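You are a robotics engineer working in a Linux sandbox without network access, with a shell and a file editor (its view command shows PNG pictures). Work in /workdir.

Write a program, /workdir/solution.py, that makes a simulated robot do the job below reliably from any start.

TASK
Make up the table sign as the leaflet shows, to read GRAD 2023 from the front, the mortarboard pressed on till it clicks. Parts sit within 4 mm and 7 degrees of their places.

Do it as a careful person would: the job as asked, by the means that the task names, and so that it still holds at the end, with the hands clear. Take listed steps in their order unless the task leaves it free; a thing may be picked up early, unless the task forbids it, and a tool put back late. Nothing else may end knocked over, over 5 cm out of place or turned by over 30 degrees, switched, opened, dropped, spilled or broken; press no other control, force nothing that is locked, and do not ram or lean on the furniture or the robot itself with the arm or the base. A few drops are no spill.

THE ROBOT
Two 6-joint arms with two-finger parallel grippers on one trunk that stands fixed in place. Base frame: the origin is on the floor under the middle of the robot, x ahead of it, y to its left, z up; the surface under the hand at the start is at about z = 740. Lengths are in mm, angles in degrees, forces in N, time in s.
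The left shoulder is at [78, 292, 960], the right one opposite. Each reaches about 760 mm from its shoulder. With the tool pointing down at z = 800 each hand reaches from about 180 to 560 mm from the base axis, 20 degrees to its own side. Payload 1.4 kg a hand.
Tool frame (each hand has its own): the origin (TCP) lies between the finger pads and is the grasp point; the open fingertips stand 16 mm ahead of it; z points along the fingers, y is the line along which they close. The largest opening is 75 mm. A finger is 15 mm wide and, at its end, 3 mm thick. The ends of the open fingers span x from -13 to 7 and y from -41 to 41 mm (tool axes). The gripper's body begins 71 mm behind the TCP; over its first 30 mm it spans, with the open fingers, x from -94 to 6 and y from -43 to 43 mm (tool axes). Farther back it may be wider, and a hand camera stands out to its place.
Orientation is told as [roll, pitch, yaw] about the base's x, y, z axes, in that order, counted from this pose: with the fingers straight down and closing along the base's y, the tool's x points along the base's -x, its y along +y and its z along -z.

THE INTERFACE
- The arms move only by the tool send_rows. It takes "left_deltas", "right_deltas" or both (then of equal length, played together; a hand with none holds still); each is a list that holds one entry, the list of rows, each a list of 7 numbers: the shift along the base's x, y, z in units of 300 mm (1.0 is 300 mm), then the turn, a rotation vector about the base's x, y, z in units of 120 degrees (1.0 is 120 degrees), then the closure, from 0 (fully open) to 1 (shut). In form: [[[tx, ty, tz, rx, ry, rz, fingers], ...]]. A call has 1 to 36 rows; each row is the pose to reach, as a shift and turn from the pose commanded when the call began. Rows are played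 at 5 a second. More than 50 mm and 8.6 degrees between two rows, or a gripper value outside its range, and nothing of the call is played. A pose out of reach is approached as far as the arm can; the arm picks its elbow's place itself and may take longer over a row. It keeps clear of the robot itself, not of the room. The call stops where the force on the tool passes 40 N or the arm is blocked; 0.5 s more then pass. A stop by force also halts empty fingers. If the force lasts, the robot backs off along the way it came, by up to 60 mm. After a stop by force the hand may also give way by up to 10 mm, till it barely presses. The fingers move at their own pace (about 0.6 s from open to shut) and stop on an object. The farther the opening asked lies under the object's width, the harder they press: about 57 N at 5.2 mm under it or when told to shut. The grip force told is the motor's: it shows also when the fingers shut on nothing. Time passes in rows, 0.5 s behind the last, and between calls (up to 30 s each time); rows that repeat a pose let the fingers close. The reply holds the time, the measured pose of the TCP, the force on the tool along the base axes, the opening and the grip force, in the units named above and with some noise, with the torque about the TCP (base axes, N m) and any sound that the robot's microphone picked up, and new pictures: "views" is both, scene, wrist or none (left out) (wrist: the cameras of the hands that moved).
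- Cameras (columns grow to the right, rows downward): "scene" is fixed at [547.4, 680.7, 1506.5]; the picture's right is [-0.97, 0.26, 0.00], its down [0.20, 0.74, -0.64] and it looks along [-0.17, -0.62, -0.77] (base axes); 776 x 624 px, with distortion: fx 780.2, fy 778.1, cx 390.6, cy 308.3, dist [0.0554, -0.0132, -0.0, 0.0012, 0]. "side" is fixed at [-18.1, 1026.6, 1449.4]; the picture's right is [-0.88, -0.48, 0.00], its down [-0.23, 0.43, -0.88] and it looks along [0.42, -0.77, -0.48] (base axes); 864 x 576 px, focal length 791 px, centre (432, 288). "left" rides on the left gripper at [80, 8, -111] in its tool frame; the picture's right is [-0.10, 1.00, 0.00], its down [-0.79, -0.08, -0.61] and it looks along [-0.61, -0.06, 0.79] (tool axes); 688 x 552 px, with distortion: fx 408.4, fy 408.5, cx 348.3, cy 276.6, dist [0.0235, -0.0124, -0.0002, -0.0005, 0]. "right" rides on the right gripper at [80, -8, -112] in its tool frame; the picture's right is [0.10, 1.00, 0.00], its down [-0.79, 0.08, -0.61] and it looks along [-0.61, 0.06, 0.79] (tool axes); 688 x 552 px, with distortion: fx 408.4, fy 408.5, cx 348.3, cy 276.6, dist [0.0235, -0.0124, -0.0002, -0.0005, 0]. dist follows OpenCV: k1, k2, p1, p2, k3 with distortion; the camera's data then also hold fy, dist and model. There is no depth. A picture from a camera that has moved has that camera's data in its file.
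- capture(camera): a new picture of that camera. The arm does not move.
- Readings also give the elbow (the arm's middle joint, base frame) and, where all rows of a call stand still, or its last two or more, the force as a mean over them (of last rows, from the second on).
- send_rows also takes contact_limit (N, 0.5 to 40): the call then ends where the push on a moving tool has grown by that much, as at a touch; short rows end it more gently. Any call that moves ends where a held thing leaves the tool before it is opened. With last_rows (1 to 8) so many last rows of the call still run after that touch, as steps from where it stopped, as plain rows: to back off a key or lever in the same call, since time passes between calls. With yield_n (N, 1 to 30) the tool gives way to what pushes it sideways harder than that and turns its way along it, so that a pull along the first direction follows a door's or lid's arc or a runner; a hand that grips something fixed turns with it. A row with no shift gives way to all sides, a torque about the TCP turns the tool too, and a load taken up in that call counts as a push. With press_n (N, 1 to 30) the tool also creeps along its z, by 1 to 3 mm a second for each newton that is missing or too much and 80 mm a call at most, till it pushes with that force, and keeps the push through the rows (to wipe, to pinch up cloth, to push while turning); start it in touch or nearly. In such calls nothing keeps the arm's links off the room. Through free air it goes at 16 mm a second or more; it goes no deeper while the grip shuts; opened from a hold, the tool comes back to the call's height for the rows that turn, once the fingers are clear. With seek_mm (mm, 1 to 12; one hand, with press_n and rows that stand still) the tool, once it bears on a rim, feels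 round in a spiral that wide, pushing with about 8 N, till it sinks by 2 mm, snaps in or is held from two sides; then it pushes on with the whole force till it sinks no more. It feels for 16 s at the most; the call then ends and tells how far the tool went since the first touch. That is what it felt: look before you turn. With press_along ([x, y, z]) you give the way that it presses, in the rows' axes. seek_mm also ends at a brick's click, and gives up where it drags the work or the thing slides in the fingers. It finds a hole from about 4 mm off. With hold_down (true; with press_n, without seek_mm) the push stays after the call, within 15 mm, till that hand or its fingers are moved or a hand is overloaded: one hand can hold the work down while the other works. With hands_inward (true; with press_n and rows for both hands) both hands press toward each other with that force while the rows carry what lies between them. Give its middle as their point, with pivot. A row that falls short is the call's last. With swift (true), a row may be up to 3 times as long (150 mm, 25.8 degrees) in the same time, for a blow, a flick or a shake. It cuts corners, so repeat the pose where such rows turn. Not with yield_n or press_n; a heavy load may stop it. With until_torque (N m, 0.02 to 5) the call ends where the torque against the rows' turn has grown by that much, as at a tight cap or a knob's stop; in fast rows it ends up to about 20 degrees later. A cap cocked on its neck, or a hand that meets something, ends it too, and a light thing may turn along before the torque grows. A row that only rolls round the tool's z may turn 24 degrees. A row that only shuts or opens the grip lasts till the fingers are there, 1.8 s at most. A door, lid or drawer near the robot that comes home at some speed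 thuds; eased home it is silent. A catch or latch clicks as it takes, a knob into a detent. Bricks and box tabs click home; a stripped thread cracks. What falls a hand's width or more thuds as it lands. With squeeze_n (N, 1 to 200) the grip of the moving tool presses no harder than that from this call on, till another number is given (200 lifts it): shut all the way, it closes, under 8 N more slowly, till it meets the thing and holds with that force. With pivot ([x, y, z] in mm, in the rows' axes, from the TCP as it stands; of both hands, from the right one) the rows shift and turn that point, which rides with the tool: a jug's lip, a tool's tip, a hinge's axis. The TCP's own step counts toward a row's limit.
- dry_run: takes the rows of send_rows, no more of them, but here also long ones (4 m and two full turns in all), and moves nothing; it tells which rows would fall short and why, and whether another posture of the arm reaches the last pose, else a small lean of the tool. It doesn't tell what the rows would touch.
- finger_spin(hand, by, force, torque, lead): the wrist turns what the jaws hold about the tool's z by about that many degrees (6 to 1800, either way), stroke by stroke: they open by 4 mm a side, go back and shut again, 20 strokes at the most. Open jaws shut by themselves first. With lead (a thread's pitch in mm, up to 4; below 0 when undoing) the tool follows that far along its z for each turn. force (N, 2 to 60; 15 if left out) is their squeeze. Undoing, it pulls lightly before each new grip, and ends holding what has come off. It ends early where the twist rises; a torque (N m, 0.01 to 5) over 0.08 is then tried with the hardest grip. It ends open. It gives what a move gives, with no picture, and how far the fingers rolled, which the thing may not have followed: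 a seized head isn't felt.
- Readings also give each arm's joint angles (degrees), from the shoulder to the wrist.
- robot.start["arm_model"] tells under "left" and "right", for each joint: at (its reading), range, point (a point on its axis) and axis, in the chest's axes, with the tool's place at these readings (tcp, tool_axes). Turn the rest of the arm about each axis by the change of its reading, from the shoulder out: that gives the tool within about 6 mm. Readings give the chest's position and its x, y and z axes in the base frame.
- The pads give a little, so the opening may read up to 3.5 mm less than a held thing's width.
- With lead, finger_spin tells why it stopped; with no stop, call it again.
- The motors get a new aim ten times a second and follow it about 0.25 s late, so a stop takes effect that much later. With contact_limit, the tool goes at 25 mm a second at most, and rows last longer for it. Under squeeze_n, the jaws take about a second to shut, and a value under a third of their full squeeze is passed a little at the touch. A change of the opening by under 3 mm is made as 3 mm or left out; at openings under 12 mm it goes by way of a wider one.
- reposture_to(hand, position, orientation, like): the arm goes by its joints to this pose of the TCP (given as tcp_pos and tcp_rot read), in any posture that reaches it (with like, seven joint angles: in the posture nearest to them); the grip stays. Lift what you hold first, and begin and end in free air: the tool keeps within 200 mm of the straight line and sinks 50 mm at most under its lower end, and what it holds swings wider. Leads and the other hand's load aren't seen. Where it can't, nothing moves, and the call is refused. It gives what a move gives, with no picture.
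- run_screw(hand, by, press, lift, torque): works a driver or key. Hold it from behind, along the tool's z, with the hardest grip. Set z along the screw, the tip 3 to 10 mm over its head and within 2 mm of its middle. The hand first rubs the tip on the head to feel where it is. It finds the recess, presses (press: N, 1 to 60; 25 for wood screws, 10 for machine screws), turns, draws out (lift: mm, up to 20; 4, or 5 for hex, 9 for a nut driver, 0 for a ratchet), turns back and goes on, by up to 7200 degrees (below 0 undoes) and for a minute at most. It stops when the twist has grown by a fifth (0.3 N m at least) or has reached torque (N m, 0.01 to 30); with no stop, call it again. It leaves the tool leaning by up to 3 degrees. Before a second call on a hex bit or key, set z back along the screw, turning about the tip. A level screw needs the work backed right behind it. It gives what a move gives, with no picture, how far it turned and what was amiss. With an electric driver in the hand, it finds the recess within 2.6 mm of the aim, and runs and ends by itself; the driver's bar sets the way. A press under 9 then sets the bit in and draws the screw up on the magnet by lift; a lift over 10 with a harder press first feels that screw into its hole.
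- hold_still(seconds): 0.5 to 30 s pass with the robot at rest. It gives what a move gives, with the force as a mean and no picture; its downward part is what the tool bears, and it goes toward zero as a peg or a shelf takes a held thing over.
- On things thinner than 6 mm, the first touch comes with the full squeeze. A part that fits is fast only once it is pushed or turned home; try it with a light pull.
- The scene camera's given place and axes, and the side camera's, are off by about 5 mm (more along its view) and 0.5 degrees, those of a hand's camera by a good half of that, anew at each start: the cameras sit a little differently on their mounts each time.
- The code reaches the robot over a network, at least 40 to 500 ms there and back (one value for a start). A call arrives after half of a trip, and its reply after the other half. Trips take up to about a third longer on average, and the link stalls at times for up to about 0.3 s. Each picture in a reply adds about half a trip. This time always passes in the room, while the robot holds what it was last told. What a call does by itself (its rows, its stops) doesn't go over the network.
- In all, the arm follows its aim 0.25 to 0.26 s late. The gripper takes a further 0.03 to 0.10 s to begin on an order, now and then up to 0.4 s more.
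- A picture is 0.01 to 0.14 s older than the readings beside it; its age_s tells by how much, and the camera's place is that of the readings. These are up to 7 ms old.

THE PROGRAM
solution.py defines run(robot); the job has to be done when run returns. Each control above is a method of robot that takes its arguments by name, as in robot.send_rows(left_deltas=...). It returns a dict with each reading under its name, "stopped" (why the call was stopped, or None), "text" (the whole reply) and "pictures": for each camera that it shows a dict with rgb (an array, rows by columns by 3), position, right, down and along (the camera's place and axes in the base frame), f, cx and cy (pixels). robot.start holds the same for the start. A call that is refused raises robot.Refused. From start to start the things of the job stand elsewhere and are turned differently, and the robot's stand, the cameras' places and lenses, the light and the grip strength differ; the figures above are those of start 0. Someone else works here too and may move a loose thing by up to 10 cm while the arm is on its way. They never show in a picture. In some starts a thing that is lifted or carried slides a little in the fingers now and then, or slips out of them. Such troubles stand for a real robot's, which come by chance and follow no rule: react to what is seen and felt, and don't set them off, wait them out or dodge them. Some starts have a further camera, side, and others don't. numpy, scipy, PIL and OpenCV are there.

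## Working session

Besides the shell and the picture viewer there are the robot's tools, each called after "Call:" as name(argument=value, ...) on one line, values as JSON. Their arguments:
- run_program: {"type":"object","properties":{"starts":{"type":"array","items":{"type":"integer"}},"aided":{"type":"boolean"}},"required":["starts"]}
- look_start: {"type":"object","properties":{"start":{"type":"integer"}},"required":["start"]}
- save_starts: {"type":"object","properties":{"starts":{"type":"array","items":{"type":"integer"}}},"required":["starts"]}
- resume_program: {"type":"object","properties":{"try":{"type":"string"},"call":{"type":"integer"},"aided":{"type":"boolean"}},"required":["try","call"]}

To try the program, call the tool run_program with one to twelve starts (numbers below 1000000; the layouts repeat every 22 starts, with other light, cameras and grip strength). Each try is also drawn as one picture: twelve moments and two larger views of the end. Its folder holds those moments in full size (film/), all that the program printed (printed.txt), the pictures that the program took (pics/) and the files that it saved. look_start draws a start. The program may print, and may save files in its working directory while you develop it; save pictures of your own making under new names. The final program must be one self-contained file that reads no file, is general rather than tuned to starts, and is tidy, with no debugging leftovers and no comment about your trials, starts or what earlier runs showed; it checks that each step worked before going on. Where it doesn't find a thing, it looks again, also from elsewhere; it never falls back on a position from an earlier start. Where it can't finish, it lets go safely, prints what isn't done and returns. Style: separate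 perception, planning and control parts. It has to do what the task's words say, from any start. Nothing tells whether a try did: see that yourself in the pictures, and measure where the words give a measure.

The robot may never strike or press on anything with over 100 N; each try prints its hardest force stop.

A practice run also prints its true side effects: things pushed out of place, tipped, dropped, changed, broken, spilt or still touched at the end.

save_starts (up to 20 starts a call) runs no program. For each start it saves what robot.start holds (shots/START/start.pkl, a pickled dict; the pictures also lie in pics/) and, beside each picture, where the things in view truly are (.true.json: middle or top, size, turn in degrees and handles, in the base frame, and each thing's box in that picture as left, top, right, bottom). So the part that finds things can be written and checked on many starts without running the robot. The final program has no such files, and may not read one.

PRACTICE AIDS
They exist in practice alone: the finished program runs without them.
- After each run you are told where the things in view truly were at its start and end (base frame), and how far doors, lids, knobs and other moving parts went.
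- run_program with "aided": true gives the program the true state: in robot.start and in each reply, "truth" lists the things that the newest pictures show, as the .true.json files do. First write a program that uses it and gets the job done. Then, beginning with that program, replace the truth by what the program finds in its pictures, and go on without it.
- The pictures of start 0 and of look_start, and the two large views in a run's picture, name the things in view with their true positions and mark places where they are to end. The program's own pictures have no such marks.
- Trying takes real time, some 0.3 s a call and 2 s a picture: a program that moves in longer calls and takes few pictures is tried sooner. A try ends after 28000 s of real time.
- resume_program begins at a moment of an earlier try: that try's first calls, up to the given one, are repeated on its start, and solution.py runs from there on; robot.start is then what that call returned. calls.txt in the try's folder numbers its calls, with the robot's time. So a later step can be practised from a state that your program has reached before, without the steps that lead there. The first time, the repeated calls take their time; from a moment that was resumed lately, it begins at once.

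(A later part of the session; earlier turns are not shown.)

```bash
cd /workdir && cat src/e_world.py
```

```text
# ======================================================================================
# Perception: where everything is
# ======================================================================================

# Standard deviations of a pose's step: shifts along x, y, z and turns about them.
ON_TABLE = (20, 20, 0.15, 0.1, 0.1, 20)
NUDGED = (2, 2, 0.01, 0.01, 0.01, 2)
ANY_WAY = (5, 5, 5, 6, 6, 6)
IN_SEAT = (0.3, 0.2, 1.5, 1, 1, 1)
IN_HAND = (2, 0.4, 2, 0.8, 3, 0.8)
WANDER = (0.7, 0.7, 0.7, 0.18, 0.18, 0.18)
FIT_FLOOR = (0.08, 0.08, 0.25, 0.08, 0.08, 0.05)

TABLE_AREA = ((130, -690), (820, 690))
GOOD_FIT, SURE_FIT, GOOD_LIKENESS = 0.55, 0.85, 0.6
VAGUE, SURPRISING = 7.0, 30.0

Match = collections.namedtuple("Match", "likeness kind pose")


def variances(deviations):
    return np.diag(np.square(deviations, dtype=float))


class Frame:
    """A camera or a thing: a pose that is known against a parent, or against the base."""

    def __init__(self, parent=None, local=None):
        self.parent, self.local = parent, local

    @property
    def pose(self):
        return self.local if self.parent is None else self.parent.pose @ self.local


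class Thing(Frame):
    def __init__(self, kind):
        super().__init__()
        self.kind, self.shape = kind, shape_of(kind)
        self.colour = {"plinth": NAVY, "cap": BLACK}.get(kind, GOLD if kind.isalpha() else WHITE)
        self.handled = False
        # The cameras that have seen it where it lies, and how often in a row it has been missed.
        self.witnesses, self.misses = set(), 0

    @property
    def in_hand(self):
        return isinstance(self.parent, Arm)

    @property
    def known(self):
        return self.local is not None and (self.parent is None or self.in_hand or self.parent.known)

    @property
    def middle(self):
        return apply(self.pose, self.shape.centre)


class Estimator:
    """A Kalman filter over poses and over the arms' errors, six numbers to a block."""

    def __init__(self):
        self.blocks = {}
        self.covariance = np.zeros((0, 0))

    def add(self, owner, name, deviations):
        size = len(self.covariance)
        self.blocks[owner, name] = slice(size, size + 6)
        self.covariance = np.pad(self.covariance, (0, 6))
        self.loosen(owner, name, variances(deviations))

    def loosen(self, owner, name, covariance, keep=1.0):
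        """Keeps that share of what is known of a block, and adds to its uncertainty."""
        block = self.blocks[owner, name]
        self.covariance[block] *= keep
        self.covariance[:, block] *= keep
        self.covariance[block, block] += covariance

    def save(self):
        return self.covariance.copy(), {key: getattr(*key) for key in self.blocks}

    def restore(self, saved):
        covariance, values = saved
        self.covariance = covariance.copy()
        for key, value in values.items():
            setattr(*key, value)

    def jacobian(self, frame):
        """How a frame's pose in the base depends on the blocks."""
        J = np.zeros((6, len(self.covariance)))
        if isinstance(frame, Arm):
            joints = tool_jacobian(frame.hand, frame.q)
            J[:, self.blocks[frame, "offsets"]] = joints
            J[:, self.blocks[frame, "flex"]] = joints * gravity_levers(frame.hand, frame.q)
            J[:, self.blocks[frame, "base"]] = lever(frame.read[:3, 3] - frame.base[:3, 3])
            J[:, self.blocks[frame, "wander"]] = np.eye(6)
        elif frame.parent is None:
            J[:, self.blocks[frame, "local"]] = np.eye(6)
        else:
            parent = frame.parent.pose
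            J = lever(parent[:3, :3] @ frame.local[:3, 3]) @ self.jacobian(frame.parent)
            J[:, self.blocks[frame, "local"]] = in_axes(parent)
        return J

    def relative(self, frame, viewer):
        """A frame's pose in the viewer's frame, and how that depends on the blocks."""
        seen, eye = frame.pose, viewer.pose
        J = self.jacobian(frame) - lever(seen[:3, 3] - eye[:3, 3]) @ self.jacobian(viewer)
        return inverse(eye) @ seen, in_axes(eye).T @ J

    def predict(self, frame, viewer):
        T, J = self.relative(frame, viewer)
        return T, J @ self.covariance @ J.T + 1e-6 * np.eye(6)

    @staticmethod
    def _softened(fit):
        soften = np.linalg.inv(np.eye(6) + fit.information @ variances(FIT_FLOOR))
        return soften @ fit.information, soften @ fit.gradient

    def surprise(self, frame, viewer, fit):
        """The squared Mahalanobis distance between a fit and what was expected."""
        T, expected = self.predict(frame, viewer)
        H, gradient = self._softened(fit)
        pull = H @ difference(fit.pose, T) + gradient
        return pull @ np.linalg.solve(H @ expected @ H + H + 1e-4 * np.eye(6), pull)

    def absorb(self, frame, viewer, fit):
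        H, gradient = self._softened(fit)
        total = np.zeros(len(self.covariance))
        for _ in range(2):
            T, J = self.relative(frame, viewer)
            spread = self.covariance @ J.T
            gain = spread @ np.linalg.inv(np.eye(6) + H @ J @ spread)
            step = gain @ (H @ (difference(fit.pose, T) + J @ total) + gradient) - total
            total += step
            for (owner, name), block in self.blocks.items():
                value = getattr(owner, name)
                if value is not None and step[block].any():
                    setattr(owner, name,
                            nudged(value, step[block]) if value.ndim == 2 else value + step[block])
        self.covariance -= gain @ H @ spread.T
        self.covariance = (self.covariance + self.covariance.T) / 2


class World:
    """The arms, cameras and things, kept up to date from readings and pictures."""

    def __init__(self, start):
        self.random = np.random.default_rng(0)
        self.filter = Estimator()
        self.arms = {hand: Arm(hand) for hand in HANDS}
        for arm in self.arms.values():
            arm.take(start)
            self.filter.add(arm, "offsets", (1.0, 0.8, 0.8, 1.8, 1.8, 1.8))
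            self.filter.add(arm, "flex", (0.01, 0.1, 0.1, 0.2, 0.25, 0.1))
            self.filter.add(arm, "base", (5, 5, 4, 0.5, 0.5, 0.5))
            self.filter.add(arm, "wander", WANDER)
        self.plinth = Thing("plinth")
        self.parts = [Thing(kind) for kind in KINDS]
        self.things = [self.plinth] + self.parts
        for thing in self.things:
            self.filter.add(thing, "local", ON_TABLE)
        self.leaflet = Thing("leaflet")
        self.cameras = {}
        for name in CAMERAS:
            self._add_camera(Picture(name, start["pictures"][name]))
        self.prior = self.filter.save()

    def start_afresh(self):
        """Forgets the errors of arms and cameras, and the places of the things on the table."""
        seated = [(part, part.local) for part in self.parts if part.parent is self.plinth]
        self.filter.restore(self.prior)
        for part, local in seated:
            self.put(part, self.plinth, local, IN_SEAT)

    def _add_camera(self, picture):
        arm = self.arms.get(picture.camera)
        camera = self.cameras[picture.camera] = Frame(arm, picture.eye)
        if arm is None:
            self.filter.add(camera, "local", (7, 7, 7, 0.5, 0.5, 0.5))
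            return
        camera.local = inverse(arm.read) @ picture.eye
        self.filter.add(camera, "local", (3.5, 2.5, 3.5, 0.25, 0.25, 0.25))
        fit = fit_fingers(picture, arm.opening, *self.filter.predict(arm, camera), self.random)
        if fit.score > GOOD_FIT:
            self.filter.absorb(arm, camera, fit)

    def take(self, reply):
        """Takes in the readings. What was learnt of an arm's small errors fades as it moves."""
        for arm in self.arms.values():
            before = arm.q
            arm.take(reply)
            keep = np.exp(-abs(arm.q - before).max() / 25 - 0.01)
            arm.wander = arm.wander * keep
            self.filter.loosen(arm, "wander", (1 - keep ** 2) * variances(WANDER), keep)
            part = self.held(arm.hand)
            if part is not None:
                self.filter.loosen(part, "local", 0.01 * self._stir(part))

    def put(self, thing, parent, local, deviations):
        """Gives a thing a new pose; the deviations are in its parent's axes."""
        thing.parent, thing.local = parent, local
        thing.witnesses, thing.misses = set(), 0
        self.filter.loosen(thing, "local", variances(deviations), keep=0.0)

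    def lose(self, thing):
        thing.parent = thing.local = None

    def attach(self, part, hand, grasp):
        """A hand has shut on a part, which squares it and centres it between the pads."""
        local = inverse(self.arms[hand].pose) @ part.pose
        local = turn(np.cross(local[:3, :3] @ grasp[:3, 1], Y) / RAD) @ local
        local = shift(y=-(local @ grasp)[1, 3]) @ local
        self.put(part, self.arms[hand], local, IN_HAND)
        part.handled = True

    def held(self, hand):
        return next((part for part in self.parts if part.parent is self.arms[hand]), None)

    def occupant(self, step):
        """The part that sits in the seat of a step as it should, or None."""
        kind, seat = SEATS[step]
        middle = shift(*shape_of(kind).centre)
        return next((part for part in self.parts if part.kind == kind and part.parent is self.plinth
                     and is_near(part.local @ middle, seat @ middle, 3.2, 6.0)), None)

    def whole(self, kind):
        """The shape by which a kind of thing is recognised: the plinth's has what sits in it."""
        if kind != "plinth":
            return shape_of(kind)
        return sign_shape(tuple(step for step in range(len(SEATS)) if self.occupant(step)))

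    def bodies(self, without=()):
        """The shapes and poses of the things whose place is known."""
        return [(thing.shape, thing.pose) for thing in self.things + [self.leaflet]
                if thing.known and thing not in without]

    # ----- Following things from picture to picture

    def develop(self, camera, data):
        picture = Picture(camera, data)
        picture.eye = self.cameras[camera].pose
        if camera in HANDS:
            tool = inverse(self.cameras[camera].local)
            picture.hide([apply(tool, points)
                          for points in gripper_screens(camera, self.arms[camera].opening)])
        return picture

    def _screens(self, picture, without=()):
        """What may hide things from the camera, in its frame."""
        bodies = self.bodies(without) + [body for hand, arm in self.arms.items()
                                         if hand != picture.camera for body in arm.bodies()]
        back = inverse(self.cameras[picture.camera].pose)
        return [(shape, back @ T) for shape, T in bodies]

    def _in_view(self, picture, thing):
        """Points of a thing that are in plain view, and their share of the side that it shows."""
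        T = inverse(self.cameras[picture.camera].pose) @ thing.pose
        points, normals = (part[::len(part) // 150] for part in thing.shape.surface)
        points = apply(T, points)
        points = points[((normals @ T[:3, :3].T) * points).sum(1) < 0]
        shown = points[picture.shows(points)]
        shown = shown[~hidden(shown, self._screens(picture, [thing]), 1.0)]
        return shown, len(shown) / max(len(points), 1)

    def share_in_view(self, picture, thing):
        return self._in_view(picture, thing)[1]

    def observe(self, picture, first=()):
        """Brings the world up to date with a picture, and tells how well each thing in it fits."""
        self._take_bearings(picture)
        scores = {}
        seated = [self.occupant(step) for step in range(len(SEATS))]
        others = [thing for thing in self.things if thing.known and thing not in [*seated, *first]]
        # Things in full view go first: a piece of a thing is easily taken for another piece.
        others.sort(key=lambda thing: (self.share_in_view(picture, thing) < 0.8,
                                       self._vagueness(picture, thing)))
        for thing in [*first, *others]:
            share = self.share_in_view(picture, thing) if thing.known else 0
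            least = 0.12 if thing in first or thing is self.plinth else 0.5
            if share < least or (thing in others and self._vagueness(picture, thing) > VAGUE):
                continue
            score = self._refit(picture, thing, persist=thing in first)
            if score:
                scores[thing], thing.misses = score, 0
                thing.witnesses.add(picture.camera)
                if thing.kind == "cap":
                    self._find_tassel(picture, thing)
            elif (share > 0.6 and thing not in seated and thing.parent in (None, *scores)
                  and picture.camera in (*HANDS, *thing.witnesses)
                  and self._is_gone(picture, thing)):
                thing.misses += 1
                if thing in first or thing.misses > 1:
                    self.lose(thing)
        for part in seated if picture.camera in HANDS and scores.get(self.plinth, 0) > 0.7 else ():
            if part is not None and self._lacks_paint(picture, part):
                self.lose(part)
        self.search(picture)
        return scores

    def _take_bearings(self, picture):
        """While a camera's pose is vague, one thing is easily taken for another. Each is fitted
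        in turn, and the fit is kept that the rest of the picture bears out best."""
        things = [thing for thing in self.things if thing.known and not thing.in_hand]
        shares = {thing: self.share_in_view(picture, thing) for thing in things
                  if thing.parent is None and self._vagueness(picture, thing) > VAGUE}
        before = best = self.filter.save()
        most = 0.0
        for anchor in sorted(shares, key=shares.get, reverse=True):
            score = shares[anchor] > 0.4 and self._refit(picture, anchor, False)
            if score:
                votes = [-1 if self._is_gone(picture, thing) else 1 for thing in things
                         if thing is not anchor and self.share_in_view(picture, thing) > 0.6]
                support = sum(votes) + 4 * (score - 0.68)
                if support > most:
                    most, best = support, self.filter.save()
                self.filter.restore(before)
                if len(votes) > 1 and min(votes) > 0:
                    break
        self.filter.restore(best)

    def _lacks_paint(self, picture, part):
        """Whether a seated part's place is in view and doesn't have its colour."""
        points, share = self._in_view(picture, part)
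        if share < 0.6:
            return False
        bright, yellow = picture.tones_at(points[None], 1.0)[0].T
        painted = {GOLD: yellow > 0.3, WHITE: bright + yellow > -0.9, BLACK: bright < -0.2}
        return painted[part.colour].mean() < 0.25

    def _vagueness(self, picture, thing):
        """How far a thing may lie beside its place as the camera sees it."""
        covariance = self.filter.predict(thing, self.cameras[picture.camera])[1]
        return np.sqrt(covariance[0, 0] + covariance[1, 1])

    def _look_for(self, picture, thing, within):
        """How like a thing the picture is near its place, and where it shows the thing's middle."""
        back = inverse(self.cameras[picture.camera].pose)
        shape = self.whole(thing.kind)
        own = [one for one in self.things if thing in (one, one.parent)]
        patch = Patch(picture, apply(back @ thing.pose, shape.centre), shape.radius + within,
                      shape.grain, back[:3, 2], self._screens(picture, own))
        likeness, found = patch.match(shape, back @ thing.pose)
        return likeness, found - patch.centre, patch.axes[:, :2]

    def _is_gone(self, picture, thing):
        likeness, offset, _ = self._look_for(picture, thing, 10)
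        return likeness < GOOD_LIKENESS - 0.1 or np.linalg.norm(offset) > 12

    def _narrowed(self, picture, thing, T, covariance):
        """A vague pose and its covariance, once the thing's look is matched in the picture."""
        likeness, offset, axes = self._look_for(picture, thing, 45)
        if likeness < GOOD_LIKENESS:
            return T, covariance
        H = axes.T @ lever(T[:3, :3] @ thing.shape.centre)[:3]
        noise = thing.shape.grain ** 2 * np.eye(2)
        gain = covariance @ H.T @ np.linalg.inv(H @ covariance @ H.T + noise)
        return nudged(T, gain @ axes.T @ offset), covariance - gain @ H @ covariance

    def _find_tassel(self, picture, cap):
        """Turns the square cap by quarters till its cord lies where the picture shows it."""
        T = inverse(self.cameras[picture.camera].pose) @ cap.pose
        cord = lattice((-1.5, -25, BOARD_TOP + 0.5), (1.5, -9, BOARD_TOP + 0.5), 0.75)
        cords = apply(T @ rot_z([0, 90, 180, 270]), cord)
        points = cords.reshape(-1, 3)
        shown = picture.shows(points) & ~hidden(points, self._screens(picture, [cap]), 1.0)
        yellow = picture.tones_at(cords, 0.5)[..., 1] * shown.reshape(4, -1)
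        yellow = np.percentile(yellow, 80, axis=1)
        if T[:3, 2] @ T[:3, 3] < 0 and yellow.max() > np.sort(yellow)[-2] + 0.2:
            cap.local = cap.local @ rot_z(90 * yellow.argmax())

    def _stir(self, thing):
        """How a thing may have been nudged or have slid, in its parent's axes."""
        if thing.parent is self.plinth:
            return variances((0.4, 0.3, 2.5, 1.2, 1.2, 0.8))
        if thing.parent is not None:
            return variances((2.5, 0.2, 2.5, 0.5, 5, 0.5))
        return variances(NUDGED if lies_flat(thing) else ANY_WAY)

    def _refit(self, picture, thing, persist):
        """Fits a thing near its pose, farther off only if need be, and gives the fit's score."""
        camera = self.cameras[picture.camera]
        screens = self._screens(picture, [thing])
        T, covariance = self.filter.predict(thing, camera)
        if self._vagueness(picture, thing) > VAGUE:
            T, covariance = self._narrowed(picture, thing, T, covariance)
        axes = in_axes(inverse(camera.pose) @ (thing.parent.pose if thing.parent else np.eye(4)))
        stir = self._stir(thing)
        best = None
        for widen in (0.05,) if is_edge_on(thing, T) else (0.1, 1, 4, 9) if persist else (0.1, 1):
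            loose = covariance + widen * axes @ stir @ axes.T
            fit = fit_shape(picture, thing.shape, T, loose, screens, self.random)
            if fit is None:
                break
            if ((is_edge_on(thing, T) or is_edge_on(thing, fit.pose))
                    and self.filter.surprise(thing, camera, fit) > SURPRISING):
                continue
            if best is None or fit.score > best.score + 0.07:
                best = fit
            if best.score > 0.72:
                break
        if best is None or best.score < GOOD_FIT:
            return 0.0
        for _ in range(3):
            if self.filter.surprise(thing, camera, best) < SURPRISING:
                break
            self.filter.loosen(thing, "local", stir)
            stir = 4 * stir
        self.filter.absorb(thing, camera, best)
        return best.score

    # ----- Searching for things

    def search(self, picture):
        """Looks in the seats and all over the table for the things whose place isn't known."""
        for step, (kind, seat) in enumerate(SEATS):
            part = next((part for part in self.parts if part.kind == kind and part.handled
                         and part.local is None), None)
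            if part is not None and self.plinth.known and self.occupant(step) is None:
                self.put(part, self.plinth, seat, IN_SEAT)
                if (self.share_in_view(picture, part) < 0.4
                        or self._refit(picture, part, False) < 0.65):
                    self.lose(part)
        for colour in (NAVY, GOLD, WHITE, BLACK):
            # While the plinth is lost, the parts that sit in it would be taken for loose ones.
            if colour != NAVY and any(part.parent and not part.known for part in self.parts):
                break
            group = [thing for thing in self.things if thing.colour == colour]
            for spot in self._spots(picture, colour) if any(t.local is None for t in group) else ():
                wanted = [thing for thing in group if thing.local is None]
                if not wanted or any(shape.distance(apply(inverse(T), spot[None]))[0] < 5
                                     for shape, T in self.bodies()):
                    continue
                kind, fit, flat = self.identify(picture, spot, group, wanted)
                thing = next((thing for thing in wanted if thing.kind == kind), None)
                if thing is not None:
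                    self._enter(picture, thing, fit, flat)

    def confirm(self, picture, thing):
        """Whether a close picture bears out what a thing is and how it lies; puts it right."""
        group = [one for one in self.things if one.colour == thing.colour]
        kind, fit, flat = self.identify(picture, thing.middle, group, [thing], without=[thing])
        if kind == thing.kind:
            found = self.cameras[picture.camera].pose @ fit.pose
            if any(is_near(T, thing.pose, 6, 10) for T in found @ thing.shape.symmetries):
                return True
        self.lose(thing)
        loose = [one for one in group if one.kind == kind and one.parent is None]
        if loose:
            self._enter(picture, min(loose, key=lambda one: one.known), fit, flat)
        return False

    def _enter(self, picture, thing, fit, flat):
        camera = self.cameras[picture.camera]
        T = camera.pose @ fit.pose
        if flat:
            self.put(thing, None, laid_flat(thing.shape, T), ON_TABLE)
        else:
            self.put(thing, None, T, (20, 20, 8, 15, 15, 20))
        self.filter.absorb(thing, camera, fit)
        thing.witnesses.add(picture.camera)
        if thing.kind == "cap":
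            self._find_tassel(picture, thing)

    def _spots(self, picture, colour):
        """Places on the table where the picture shows unexplained patches of a colour."""
        eye = self.cameras[picture.camera].pose
        step = 6
        xs, ys = (np.arange(low, high, step) for low, high in zip(*TABLE_AREA))
        table = np.stack(np.meshgrid(xs, ys, [TABLE_Z + 1], indexing="ij"), -1)[:, :, 0]
        points = apply(inverse(eye), table)
        shown = picture.shows(points)
        free = shown.copy()
        free[free] = ~hidden(points[free], self._screens(picture), 3.0)
        bright, yellow = np.moveaxis(picture.tones_at(points, 3.0), -1, 0)
        plain = free & (abs(bright) < 0.5) & (abs(yellow) < 0.2)
        bright = bright - (ndimage.gaussian_filter(bright * plain, 10)
                           / (ndimage.gaussian_filter(1.0 * plain, 10) + 0.01))
        likely, width, least, height = {
            NAVY: ((yellow < -0.22) & (bright < -0.3), 7, 0.3, 50),
            GOLD: (yellow > 0.4, 3, 0.2, 12),
            WHITE: ((bright > 0.2) & (abs(yellow) < 0.3), 2.5, 0.1, 15),
            BLACK: ((bright < -0.5) & (abs(yellow) < 0.22), 3, 0.4, 18)}[colour]
        density = ndimage.gaussian_filter(1.0 * (likely & free), width)
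        density += self.random.uniform(0, 1e-4, density.shape)
        peaks = (density == ndimage.maximum_filter(density, int(3 * width))) & (density > least)
        # A patch that runs out of the area is likely to be furniture or floor, and comes last.
        patches = ndimage.label(likely & shown)[0]
        outer = np.isin(patches, np.r_[patches[[0, -1]].ravel(), patches[:, [0, -1]].ravel()])
        rank = ndimage.maximum_filter(outer & likely & shown, int(2 * width)) - density
        spots = table[peaks][np.argsort(rank[peaks])]
        spots += (eye[:3, 3] - spots) * height / (eye[2, 3] - TABLE_Z)
        return spots[:14]

    def identify(self, picture, spot, group, wanted, without=()):
        """Which kind of the group lies at a spot, with its fit and whether it lies flat."""
        screens = self._screens(picture, without)
        handled = {thing.kind for thing in wanted if thing.handled}
        patch, matches = self._match_round(picture, spot, group, handled, screens)
        # A large thing's middle may lie far from the spot, where it looks otherwise.
        middle = apply(matches[0].pose, self.whole(matches[0].kind).centre)
        if np.linalg.norm(middle - spot) > 40 and matches[0].likeness > GOOD_LIKENESS / 2:
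            patch, matches = self._match_round(picture, middle, group, handled, screens)
        best = (0, None, None, False)
        for likeness, kind, T in matches[:4]:
            if likeness < max(GOOD_LIKENESS - 0.15, matches[0].likeness - 0.12):
                break
            shape = self.whole(kind)
            for flat in (True, False) if kind in handled else (True,):
                fit = self._fit_new(picture, shape, T, flat, screens)
                if fit is None or fit.score < GOOD_FIT:
                    continue
                likeness = patch.match(shape, fit.pose)[0]
                merit = likeness + 0.5 * fit.score - 0.05 * (not flat)
                if likeness > GOOD_LIKENESS and merit > best[0]:
                    best = (merit, kind, fit, flat)
        return best[1:]

    def _match_round(self, picture, spot, group, handled, screens):
        """The patch round a spot, and the resting poses of a group's kinds most like it."""
        eye = self.cameras[picture.camera].pose
        back, first = inverse(eye), self.whole(group[0].kind)
        patch = Patch(picture, apply(back, spot), 1.6 * first.radius, first.grain, back[:3, 2],
                      screens)
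        matches = []
        for kind in dict.fromkeys(thing.kind for thing in group):
            shape = self.whole(kind)
            for rest in shape.rests if kind in handled else shape.rests[:1]:
                tried = [(*patch.match(shape, back @ turned), turned)
                         for turned in rot_z(np.arange(0, 360, 12)) @ rest]
                for likeness, middle, turned in sorted(tried, key=lambda match: -match[0])[:2]:
                    ray = eye[:3, :3] @ middle
                    height = apply(shape.resting(turned), shape.centre)[2]
                    middle = eye[:3, 3] + ray * (height - eye[2, 3]) / ray[2]
                    matches.append(Match(likeness, kind, shape.resting(turned, *middle[:2])))
        return patch, sorted(matches, key=lambda match: -match.likeness)

    def _fit_new(self, picture, shape, T, flat, screens):
        camera = self.cameras[picture.camera]
        eye = camera.pose
        middle = apply(T, shape.centre)
        J = lever(middle - eye[:3, 3]) @ self.filter.jacobian(camera)
        # The match has fixed the middle on a ray: what the camera's error leaves open is the
        # depth along that ray and the lean.
        error = J @ self.filter.covariance @ J.T
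        ray = unit(middle - eye[:3, 3])
        slide = np.diag([0.0, 0, 0, 1, 1, 0])
        slide[:3, 2] = ray / ray[2]
        reach = 1.5 * shape.grain
        covariance = slide @ error @ slide.T + variances(
            (reach, reach, 0.2, 0.2, 0.2, 5) if flat else (reach, reach, 6, 12, 12, 6))
        axes = in_axes(eye).T @ lever(T[:3, 3] - middle)
        return fit_shape(picture, shape, inverse(eye) @ T, axes @ covariance @ axes.T, screens,
                         self.random)

    def find_leaflet(self, pictures):
        """Places the leaflet where the pictures look most like its print, if they do clearly."""
        def likeness(places, grain):
            sheet = lattice((-204, 6), (204, 291), 1.6 * grain)
            ink = sum(dark * np.clip(box_distance(sheet, low, high) / grain - 0.5, -1, 0)
                      for low, high, dark in PRINT)
            T = rot_z(places[:, 2]) @ rot_y(30)
            T[:, :3, 3] = np.c_[places[:, :2], np.full(len(places), TABLE_Z)]
            total = np.zeros(len(places))
            for picture in pictures:
                points = apply(inverse(picture.eye) @ T, np.c_[np.zeros(len(sheet)), sheet])
                shown = picture.shows(points)
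                count = shown.sum(1, keepdims=True) + 1e-6
                a, b = (shown * (tone - (shown * tone).sum(1, keepdims=True) / count)
                        for tone in (ink, picture.tones_at(points, grain / 2)[..., 0]))
                alike = (a * b).sum(1) / np.sqrt((a * a).sum(1) * (b * b).sum(1) + 10)
                total += np.sqrt(shown.mean(1)) * alike * abs(alike)
            return total

        places = lattice((560, -320, -24), (800, 320, 24), 16)
        for grain in (16, 10, 7):
            merit = likeness(places, grain)
            best = places[np.argsort(-merit)[:8]]
            around = lattice((-1, -1, -1), (1, 1, 1), 0.5) * (0.6, 0.6, 0.45) * grain
            places = (best[:, None] + around).reshape(-1, 3)
        if merit.max() > 0.5:
            self.leaflet.local = shift(*best[0, :2], TABLE_Z) @ rot_z(best[0, 2])


def is_edge_on(thing, T):
    """Seen edge on, a character fits wrong poses as well as its own, so it may not jump."""
    return thing.kind in OUTLINES and abs(unit(apply(T, thing.shape.centre)) @ T[:3, 1]) < 0.3


def nearest_rest(shape, T):
    """The way of resting that a pose is nearest to, and the angle from it."""
    cosines = [rest[2, :3] @ T[2, :3] for rest in shape.rests]
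    return shape.rests[np.argmax(cosines)], np.arccos(min(max(cosines), 1.0)) / RAD


def laid_flat(shape, T):
    """The resting pose on the table that is nearest to a pose."""
    rest, _ = nearest_rest(shape, T)
    spin = T[:3, :3] @ rest[:3, :3].T
    angle = heading((spin[0, 0] + spin[1, 1], spin[1, 0] - spin[0, 1]))
    return shape.resting(rot_z(angle) @ rest, *apply(T, shape.centre)[:2])


def lies_flat(thing):
    return is_near(thing.pose, laid_flat(thing.shape, thing.pose), 2, 2)
```

```bash
cd /workdir && cat src/d_vision.py src/h_control.py
```

```text
# ======================================================================================
# Perception: fitting shapes to a picture
# ======================================================================================

# Brightness and yellowness of each paint against the table, in natural logarithms.
TONES = np.array([(0.05, 1.3), (0.5, 0.05), (-0.7, -0.55), (-0.8, 0.05)], np.float32)
SHADE = 0.5
FEWEST_SAMPLES = 25

Fit = collections.namedtuple("Fit", "pose information gradient score")
Outline = collections.namedtuple("Outline", "points tangents outward")


class Picture:
    """A camera's picture. Points that go with it are given in that camera's frame."""

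    def __init__(self, camera, data):
        self.camera = camera
        self.rgb = np.asarray(data["rgb"])
        self.height, self.width = self.rgb.shape[:2]
        self.focal = np.array([data["f"], data.get("fy", data["f"])])
        self.centre = np.array([data["cx"], data["cy"]])
        self.lens = np.asarray(data.get("dist", np.zeros(5)), float)
        u, _, vt = np.linalg.svd(np.c_[data["right"], data["down"], data["along"]])
        self.eye = pose(u @ vt, data["position"])
        self.screen = np.zeros((self.height, self.width), np.uint8)

    def gradients(self):
        """The structure tensor of the colours, against the brightness round about."""
        image = cv2.GaussianBlur(self.rgb.astype(np.float32), (0, 0), 0.7)
        dx, dy = (cv2.Scharr(image, -1, *axis, scale=1 / 32) for axis in ((1, 0), (0, 1)))
        mean = np.full((1, 3), 1 / 3, np.float32)
        level = (cv2.GaussianBlur(cv2.transform(image, mean), (0, 0), 4.0) + 30.0) ** 2
        products = (dx * dx, dx * dy, dy * dy)
        return np.dstack([cv2.transform(product, mean) / level for product in products])

    def tones(self):
        """Brightness and yellowness against the picture's greys, at halving resolutions."""
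        image = self.rgb.astype(np.float32) + 12
        bright, yellow = np.log(image.mean(2)), 1.3 * np.log(image[..., 0] / image[..., 2])
        grey = (abs(yellow) < 0.3) & (bright > np.log(75)) & (self.screen == 0)
        levels = [np.dstack([tone - np.median(tone[grey] if grey.any() else tone)
                             for tone in (bright, yellow)])]
        for _ in range(3):
            levels.append(cv2.pyrDown(levels[-1]))
        return levels

    def project(self, points):
        xy = points[..., :2] / np.maximum(points[..., 2:], 1.0)
        x, y = xy[..., 0], xy[..., 1]
        r2 = np.minimum(x * x + y * y, 2.0)
        k1, k2, p1, p2, k3 = self.lens
        radial = 1 + r2 * (k1 + r2 * (k2 + r2 * k3))
        bent = np.stack([x * radial + 2 * p1 * x * y + p2 * (r2 + 2 * x * x),
                         y * radial + p1 * (r2 + 2 * y * y) + 2 * p2 * x * y], -1)
        return bent * self.focal + self.centre

    def shows(self, points):
        """Which points lie in the picture and aren't screened by the camera's own gripper."""
        pixels = self.project(points)
        size = np.array([self.width, self.height])
        inside = (points[..., 2] > 30) & ((pixels > 3) & (pixels < size - 4)).all(-1)
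        cells = np.where(inside[..., None], pixels, 0).astype(int)
        return inside & (self.screen[cells[..., 1], cells[..., 0]] == 0)

    def hide(self, hulls):
        for points in hulls:
            corners = np.round(self.project(points)).astype(np.int32)
            cv2.fillConvexPoly(self.screen, cv2.convexHull(corners), 1)
        self.screen = cv2.dilate(self.screen, np.ones((7, 7), np.uint8))

    def tones_at(self, points, grain):
        """The tones at a 2-D array of points, smoothed to about that many mm."""
        pixels_per_grain = grain * self.focal[0] / max(np.median(points[..., 2]), 50.0)
        level = int(np.clip(np.log2(pixels_per_grain), 0, 3))
        return sample(self.tones[level], self.project(points) / 2 ** level)


def sample(image, pixels, method=cv2.INTER_LINEAR):
    return cv2.remap(image, pixels.astype(np.float32), None, method,
                     borderMode=cv2.BORDER_REPLICATE)


def hidden(points, bodies, margin):
    """Which points lie behind one of the bodies, given as shapes with their poses."""
    result = np.zeros(len(points), bool)
    for shape, T in bodies:
        back = inverse(T)
        starts = apply(back, points)
        length = np.linalg.norm(points, axis=1)
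        rays = (back[:3, 3] - starts) / length[:, None]
        middle = ((shape.centre - starts) * rays).sum(1)
        miss = ((starts + middle[:, None] * rays - shape.centre) ** 2).sum(1)
        half = np.sqrt(np.maximum((shape.radius + 2) ** 2 - miss, 0))
        way, end = np.maximum(middle - half, 1.5), np.minimum(middle + half, length - 25)
        live = np.flatnonzero((way < end) & ~result)
        for count in range(45):
            if not len(live):
                break
            gap = shape.distance(starts[live] + way[live, None] * rays[live]) - margin
            result[live[gap < 0]] = True
            way[live] += np.maximum(gap, 1.0 + 0.15 * count)
            live = live[(gap >= 0) & (way[live] < end[live])]
    return result


def along_lines(picture, lines, T, spacing):
    """Points spread over lines a few pixels apart, with the line that each lies on."""
    ends = picture.project(apply(T, lines))
    length = np.minimum(np.linalg.norm(ends[:, 1] - ends[:, 0], axis=1), 1200)
    counts = np.round(length / max(spacing, length.sum() / 2500)).astype(int)
    index = np.repeat(np.arange(len(lines)), counts)
    share = (np.arange(len(index)) - (np.cumsum(counts) - counts)[index] + 0.5) / counts[index]
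    spans = lines[index, 1] - lines[index, 0]
    return lines[index, 0] + share[:, None] * spans, unit(spans), index


def visible_outline(picture, shape, T, screens):
    """Samples of those edges of a shape that the picture should show."""
    points, tangents, index = along_lines(picture, shape.edges[:, :6].reshape(-1, 2, 3), T, 3.0)
    edges = shape.edges[index]
    first, second, kind, rounding = edges[:, 6:9], edges[:, 9:12], edges[:, 12], edges[:, 13:]
    view = unit(inverse(T)[:3, 3] - points)
    facing = np.stack([(first * view).sum(1), (second * view).sum(1)]) > 0
    inner, rim = facing.all(0), facing.any(0) & ~facing.all(0)
    keep = np.select([kind == FOLD, kind == SMOOTH], [inner, rim], inner | rim)
    keep &= picture.shows(apply(T, points))
    seen = apply(T, points[keep])
    keep[keep] = ~(hidden(seen, [(shape, T)], -0.3) | hidden(seen, screens, 1.5))

    bisector, outward = unit(first + second), unit(np.cross(tangents, view))
    outward *= np.sign((outward * bisector).sum(1, keepdims=True)) * rim[:, None]
    axis = (first + second) / np.maximum(1 + (first * second).sum(1, keepdims=True), 0.3)
    points = points + rounding * (np.where(rim[:, None], outward, bisector) - axis)
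    return Outline(points[keep], tangents[keep], outward[keep])


def project_outline(picture, outline, T):
    """The samples' pixels, their normals, and how far a step of the shape moves them that way."""
    points = apply(T, outline.points)
    pixels = picture.project(points)
    ahead = picture.project(points + 0.5 * outline.tangents @ T[:3, :3].T)
    normals = unit(ahead - pixels)[:, ::-1] * (1, -1)
    slope = np.c_[normals, -(normals * points[:, :2]).sum(1) / points[:, 2]]
    slope *= picture.focal[0] / points[:, 2:]
    return pixels, normals, np.c_[slope, np.cross(points - T[:3, 3], slope) * RAD]


def edge_strength(picture, pixels, normals, offsets):
    """The picture's gradient across and along each sample, at offsets along its normal."""
    tensor = sample(picture.gradients, pixels[:, None] + offsets[:, None] * normals[:, None],
                    cv2.INTER_CUBIC)
    nx, ny = normals[:, :1], normals[:, 1:]
    across = tensor[..., 0] * nx * nx + 2 * tensor[..., 1] * nx * ny + tensor[..., 2] * ny * ny
    along = tensor[..., 0] + tensor[..., 2] - across
    return np.sqrt(np.maximum(across, 0)), np.sqrt(np.maximum(along, 0))


def nearest_edges(picture, pixels, normals, window):
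    """For each sample, the offset of the likeliest edge within a window, and a weight for it."""
    offsets = np.arange(-window - 0.5, window + 0.51, 0.5)
    across, along = edge_strength(picture, pixels, normals, offsets)
    middle = across[:, 1:-1]
    peaks = ((middle > across[:, :-2]) & (middle >= across[:, 2:])
             & (middle > 2.5 * along[:, 1:-1]) & (middle > 0.012))
    merit = peaks * np.sqrt(middle) * np.exp(-0.5 * (offsets[1:-1] / (0.6 * window)) ** 2)
    best = merit.argmax(1) + 1
    before, peak, after = (across[np.arange(len(best)), best + i] for i in (-1, 0, 1))
    found = merit.max(1) > 0
    fine = 0.25 * (before - after) / np.minimum(before - 2 * peak + after, -1e-9)
    return np.where(found, offsets[best] + fine, 0), found * peak / (peak + 0.03)


def pixel_spread(picture, outline, T, covariance):
    """How many pixels the samples may lie off, as a standard deviation."""
    slopes = project_outline(picture, outline, T)[2]
    return np.sqrt(np.percentile(((slopes @ covariance) * slopes).sum(1), 90))


def rough_fit(picture, outline, T, covariance, random):
    """The pose, among many drawn round T, at which most samples fall on edges."""
    few = Outline(*(part[::len(part) // 150 + 1] for part in outline))
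    for _ in range(4):
        spread = pixel_spread(picture, few, T, covariance)
        if spread < 1.0:
            break
        window = int(min(3 * spread + 3, 60))
        pixels, normals, slopes = project_outline(picture, few, T)
        across, along = edge_strength(picture, pixels, normals, np.arange(-window, window + 1.0))
        merit = np.maximum(across - 1.5 * along, 0)
        blur = max(0.7, window / 16)
        merit = ndimage.gaussian_filter1d(
            ndimage.maximum_filter1d(merit / (merit + 0.03), int(1.5 * blur), axis=1), blur, axis=1)
        merit[:, [0, -1]] = merit.mean()
        mean, scatter = np.zeros(6), covariance
        for _ in range(5):
            steps = mean + random.standard_normal((1200, 6)) @ np.linalg.cholesky(scatter).T
            cells = np.clip(np.round(steps @ slopes.T) + window, 0, 2 * window).astype(int)
            best = steps[np.argsort(-merit[np.arange(len(merit)), cells].sum(1))[:30]]
            mean, scatter = best.mean(0), 1.3 * np.cov(best.T) + 1e-4 * covariance
        T, covariance = nudged(T, best[0]), covariance / 9
    return T


def fine_fit(picture, outline, T, prior, covariance):
    """The least-squares fit of the samples to the picture's edges, near a prior pose."""
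    stiffness = np.zeros((7, 7))
    stiffness[:6, :6], stiffness[6, 6] = np.linalg.inv(covariance), 1 / 0.25 ** 2
    noise = 0.25 ** 2 * max(1.0, len(outline.points) / 40)
    for window in (3.0, 2.0, 2.0, 1.5, 1.5):
        pixels, normals, slopes = project_outline(picture, outline, T)
        swell = np.sign((slopes[:, :3] * (outline.outward @ T[:3, :3].T)).sum(1))
        slopes = np.c_[slopes, swell]
        offsets, weights = nearest_edges(picture, pixels, normals, window)
        weights = weights / (1 + (offsets / (0.35 * window)) ** 2) / noise
        information = slopes.T @ (slopes * weights[:, None])
        gradient = slopes.T @ (offsets * weights)
        step = np.linalg.solve(information + stiffness,
                               gradient + stiffness @ np.r_[difference(prior, T), 0])
        T = nudged(T, step[:6])
    score = np.mean((weights > 0) & (abs(offsets - slopes @ step) < 0.8))
    gradient = gradient - information[:, :6] @ step[:6]
    share = information[:6, 6] / (information[6, 6] + stiffness[6, 6])
    return Fit(T, information[:6, :6] - np.outer(share, information[6, :6]),
               gradient[:6] - share * gradient[6], score)


def fit_shape(picture, shape, T, covariance, screens, random):
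    """The best fit of a shape near a pose, or None where too little of it is in view."""
    outline = visible_outline(picture, shape, T, screens)
    if len(outline.points) < FEWEST_SAMPLES:
        return None
    start = rough_fit(picture, outline, T, covariance, random)
    if pixel_spread(picture, outline, T, np.diag(difference(start, T) ** 2)) > 2:
        outline = visible_outline(picture, shape, start, screens)
        if len(outline.points) < FEWEST_SAMPLES:
            return None
    return fine_fit(picture, outline, start, T, covariance)


def fit_fingers(picture, opening, T, covariance, random):
    points, tangents, _ = along_lines(picture, finger_outline(picture.camera, opening), T, 4.0)
    keep = picture.shows(apply(T, points))
    outline = Outline(points[keep], tangents[keep], 0 * points[keep])
    fits = [fine_fit(picture, outline, rough_fit(picture, outline, T, covariance, random), T,
                     covariance) for _ in range(3)]
    return max(fits, key=lambda fit: fit.score)


class Patch:
    """The picture round a point, seen straight on at a fixed scale, to match shapes against."""

    def __init__(self, picture, centre, radius, grain, up, screens):
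        along = unit(centre)
        right = unit(np.cross(Y, along))
        self.axes = np.c_[right, np.cross(along, right), along]
        self.centre, self.grain, self.up = centre, grain, up
        self.half = int(radius / grain) + 5
        ticks = np.arange(-self.half, self.half + 1) * grain
        points = centre + np.stack(np.meshgrid(ticks, ticks), -1) @ self.axes[:, :2].T
        self.shown = picture.shows(points)
        self.shown[self.shown] = ~hidden(points[self.shown], screens, 1.0)
        self.tones = picture.tones_at(points, grain)
        if self.shown.any():
            plain = self.shown & (abs(self.tones) < 0.35).all(-1)
            self.tones[~self.shown] = np.median(self.tones[plain if plain.any() else self.shown], 0)

    def draw(self, shape, turned):
        """The shape as it would look here, and the pixel of its middle."""
        points, normals = shape.surface
        R = self.axes.T @ turned[:3, :3]
        depth = np.linalg.norm(self.centre)
        placed = (points - shape.centre) @ R.T + depth * Z
        front = np.flatnonzero(((normals @ R.T) * placed).sum(1) < 0)
        front = front[np.argsort(-placed[front, 2])]
        cells = np.round(placed[front, :2] * depth / placed[front, 2:] / self.grain).astype(int)
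        cells = np.clip(cells, 4 - self.half, self.half - 4)
        middle = 3 - cells.min(0)
        cells += middle
        tones = TONES[shape.paints[front]]
        tones[:, 0] -= SHADE * (1 - np.clip(normals[front] @ turned[:3, :3].T @ self.up, 0, 1))
        drawing = np.zeros((*(cells.max(0)[::-1] + 4), 2), np.float32)
        drawing[cells[:, 1], cells[:, 0]] = tones
        return cv2.GaussianBlur(drawing, (0, 0), 0.6), middle

    def match(self, shape, turned):
        """How like the shape the patch is at best, and the shape's middle there."""
        drawing, middle = self.draw(shape, turned)
        likeness = cv2.matchTemplate(self.tones, drawing, cv2.TM_CCOEFF_NORMED)
        _, best, _, corner = cv2.minMaxLoc(likeness)
        return best, self.centre + self.axes[:, :2] @ (corner + middle - self.half) * self.grain


# ======================================================================================
# Control
# ======================================================================================

# The longest shift and turn of a row.
BRISK, STEADY, GENTLE = (36.0, 7.5), (14.0, 3.0), (4.0, 1.0)
MOST_ROWS = 36


class Trouble(Exception):
    """A step didn't work."""


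def friction_lag(hand, q, way):
    """How far friction keeps each joint behind its aim as it turns one way or the other."""
    load = abs(gravity_levers(hand, q))
    return ((0.16, 0, 0, 0.26, 0.28, 0.22)
            + load * np.where(way > 0, (0, 0.28, 0.21, 0.3, 0.3, 0), (0, 0.4, 0.31, 0.3, 0.3, 0)))


def spaced(start, end, pose_at, pace):
    """The points of a straight line at which the tool's poses are no more than a row apart."""
    count = 1
    while True:
        points = np.linspace(start, end, count + 1)
        poses = [pose_at(point) for point in points]
        excess = np.max([np.divide(apart(a, b), pace) for a, b in zip(poses, poses[1:])])
        if excess <= 1:
            return list(points[1:])
        count = max(count + 1, int(count * excess))


class Rig:
    """Moves the arms and takes pictures, and keeps the world up to date with the replies."""

    def __init__(self, robot, world, planner):
        self.robot, self.world, self.planner, self.arms = robot, world, planner, world.arms
        self._guess_aims()
        self.openings = dict.fromkeys(HANDS, FULL_OPENING)
        self.widths = {}
        self.clicked = False

    def _guess_aims(self):
        """Rows count from the last aim, which is only roughly known at first and after a stop."""
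        self.aims = {hand: arm.read for hand, arm in self.arms.items()}
        self.aim_is_exact = dict.fromkeys(HANDS, False)

    def _take(self, reply):
        self.world.take(reply)
        self.clicked |= any(word in str(reply.get("heard")) for word in ("click", "snap"))
        for hand in HANDS:
            part = self.world.held(hand)
            if part is not None and abs(self.arms[hand].opening - self.widths[hand]) > 4:
                self.world.lose(part)
                raise Trouble(f"the {part.kind} slipped from the {hand} hand")

    def play(self, hand, poses):
        """Sends the aim through some poses, as they are read."""
        for first in range(0, len(poses), MOST_ROWS):
            chunk = poses[first:first + MOST_ROWS]
            steps = np.array([difference(T, self.aims[hand]) for T in chunk])
            closure = np.full(len(chunk), 1 - self.openings[hand] / FULL_OPENING)
            rows = np.c_[steps[:, :3] / 300, steps[:, 3:] / 120, closure]
            reply = self.robot.send_rows(**{hand + "_deltas": [rows.tolist()]})
            self.aims[hand] = chunk[-1]
            stop = reply["stopped"] or next((key for key in reply if "out of reach" in key), None)
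            try:
                self._take(reply)
            finally:
                if stop:
                    self._guess_aims()
            if stop:
                raise Trouble(f"the {hand} arm didn't get there: {stop}")

    def _follow(self, hand, qs):
        """Moves through joint readings, aiming ahead of each joint by its friction."""
        last = self.arms[hand].q
        lead = np.nan_to_num(joint_angles(hand, self.aims[hand]) - last)
        if not np.all(joint_room(np.array(qs)) > -10):
            raise Trouble(f"the {hand} arm can't reach")
        aims = []
        for q in qs:
            way = np.sign(q - last) * (abs(q - last) > 0.03)
            lag = friction_lag(hand, q, way)
            lead = np.where(way == 0, lead, way * np.clip(way * lead, 0.9 * lag, 2.2 * lag))
            last = np.where(way == 0, last, q)
            aims.append(tool_pose(hand, last + lead))
        poses, before = [], self.aims[hand]
        for aim in aims:
            poses += [between(before, aim, share)
                      for share in spaced(0, 1, functools.partial(between, before, aim), (48, 8.4))]
            before = aim
        self.play(hand, poses + poses[-1:] * 2)

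    def ease_off(self, hand):
        """Sets a hand's aim outright to the pose that it has, so that it presses on nothing."""
        T = self.arms[hand].read
        orientation = Rotation.from_matrix((T @ DOWN)[:3, :3]).as_euler("xyz", degrees=True)
        try:
            reply = self.robot.reposture_to(hand=hand, position=T[:3, 3].tolist(),
                                            orientation=orientation.tolist())
        except self.robot.Refused:
            return
        self.aims[hand], self.aim_is_exact[hand] = T, True
        self._take(reply)

    def travel(self, hand, q, opening=None):
        """Goes to joint readings by a free route, opening as asked on the way."""
        arm = self.arms[hand]
        if not self.aim_is_exact[hand] and arm.pose[2, 3] > TABLE_Z + 40:
            self.ease_off(hand)
        opening = self.openings[hand] if opening is None else opening
        route = self.planner.route(hand, q, max(opening, arm.opening))
        if route is None:
            raise Trouble(f"no free route for the {hand} arm")
        self.openings[hand] = opening
        qs, pose_at = [], functools.partial(tool_pose, hand)
        for start, end in zip([arm.q, *route], route):
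            leg = [start] + spaced(start, end, pose_at, BRISK)
            qs += [0.65 * start + 0.35 * leg[1], *leg[1:-1], 0.35 * leg[-2] + 0.65 * end, end]
        self._follow(hand, qs)

    def park(self, hand):
        """Takes a hand out of the way, after the other if that one bars it."""
        if abs(self.arms[hand].q - PARKED).max() > 3:
            if self.planner.route(hand, PARKED, self.arms[hand].opening) is None:
                self.travel(other(hand), PARKED)
            self.travel(hand, PARKED)

    def glide(self, hand, T, pace=STEADY):
        """Moves the tool in a straight line to a true pose."""
        arm = self.arms[hand]
        pose_at = functools.partial(between, arm.pose, T)
        shares = [0.0] + spaced(0, 1, pose_at, pace)
        shares.insert(-1, 0.3 * shares[-2] + 0.7)
        qs = arm.angles(np.array([pose_at(share) for share in shares]))
        self._follow(hand, list(qs[1:] - qs[0] + arm.q))

    def settle(self, hand, T, tolerance, point=(0.0, 0.0, 0.0), slack=1.0):
        """Glides to a pose, and corrects till a point of the tool is within a tolerance of it.

        Its height may be off by slack times as much.
        """
        for count in range(6):
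            now = self.arms[hand].pose
            miss = np.linalg.norm((apply(now, point) - apply(T, point)) / (1, 1, slack))
            if miss < tolerance * (1 + 0.1 * count) and apart(now, T)[1] < 0.6 + tolerance / 2:
                return
            if count >= 2 and apart(now, T)[0] > 14 - 1.5 * count:
                raise Trouble(f"the {hand} hand is held up")
            self.glide(hand, T)

    def drag(self, hand, T):
        """Glides to a pose against a load, aiming beyond it by as much as the tool falls short."""
        arm, aim = self.arms[hand], T
        for _ in range(3):
            self.glide(hand, aim)
            aim = nudged(aim, difference(T, arm.pose))
            if is_near(arm.pose, T, 10, 4) or not joint_room(arm.angles(aim)) > 0:
                return

    def stroke(self, hand, way, depth=20.0):
        """Bears down with the fingertips, draws them along, and eases off."""
        corners = [shift(*offset) @ self.aims[hand]
                   for offset in (0 * Z, -depth * Z, way - depth * Z, way)]
        self.play(hand, [between(a, b, share) for a, b in zip(corners, corners[1:])
                         for share in spaced(0, 1, functools.partial(between, a, b), GENTLE) + [1]])

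    def set_opening(self, hand, opening):
        self.openings[hand] = opening
        self.play(hand, [self.aims[hand]] * 4)

    def grip(self, hand, width):
        """Shuts the fingers, and tells whether they hold something of that width."""
        self.set_opening(hand, 0.0)
        self.widths[hand] = self.arms[hand].opening
        return -5 < self.widths[hand] - width < 2.5

    def _aim_for_force(self, hand, point):
        """The function from a force at a point of the tool to the aim that exerts it."""
        q, aim = self.arms[hand].q, joint_angles(hand, self.aims[hand])
        return lambda force: tool_pose(hand, aim + joint_leads(hand, q, point, force))

    def wiggle(self, hand, point, down=7.0, sideways=0.7):
        """Pushes down lightly at a point of the tool while urging it round in circles."""
        aim = self._aim_for_force(hand, point)
        shares = np.clip(np.minimum(np.arange(24) / 6, np.arange(21, -3, -1) / 3), 0, 1)
        self.play(hand, [aim(apply(rot_z(45 * i), share * np.array([sideways, 0, -down])))
                         for i, share in enumerate(shares)])

    def press(self, hand, point, forces):
        """Presses straight down with one force after another till something clicks; eases off."""
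        aim = self._aim_for_force(hand, point)

        def ramp(start, end):
            count = int(abs(end - start) / 2.5) + 2
            return [aim(-force * Z) for force in np.linspace(start, end, count)]

        self.clicked = False
        try:
            for before, force in zip((0, *forces), forces):
                self.play(hand, ramp(before, force) + ramp(force, force))
                if self.clicked:
                    break
            self.play(hand, ramp(force, 0) + ramp(0, 0))
        except Trouble:
            self.ease_off(hand)
            if not self.clicked:
                raise

    def picture(self, camera):
        return self.world.develop(camera, self.robot.capture(camera=camera)["pictures"][camera])

    def look(self, cameras, first=()):
        """Takes pictures, and gives the best fit of each thing that they show."""
        scores = {}
        for camera in cameras:
            for thing, score in self.world.observe(self.picture(camera), first).items():
                scores[thing] = max(score, scores.get(thing, 0))
        return scores
```

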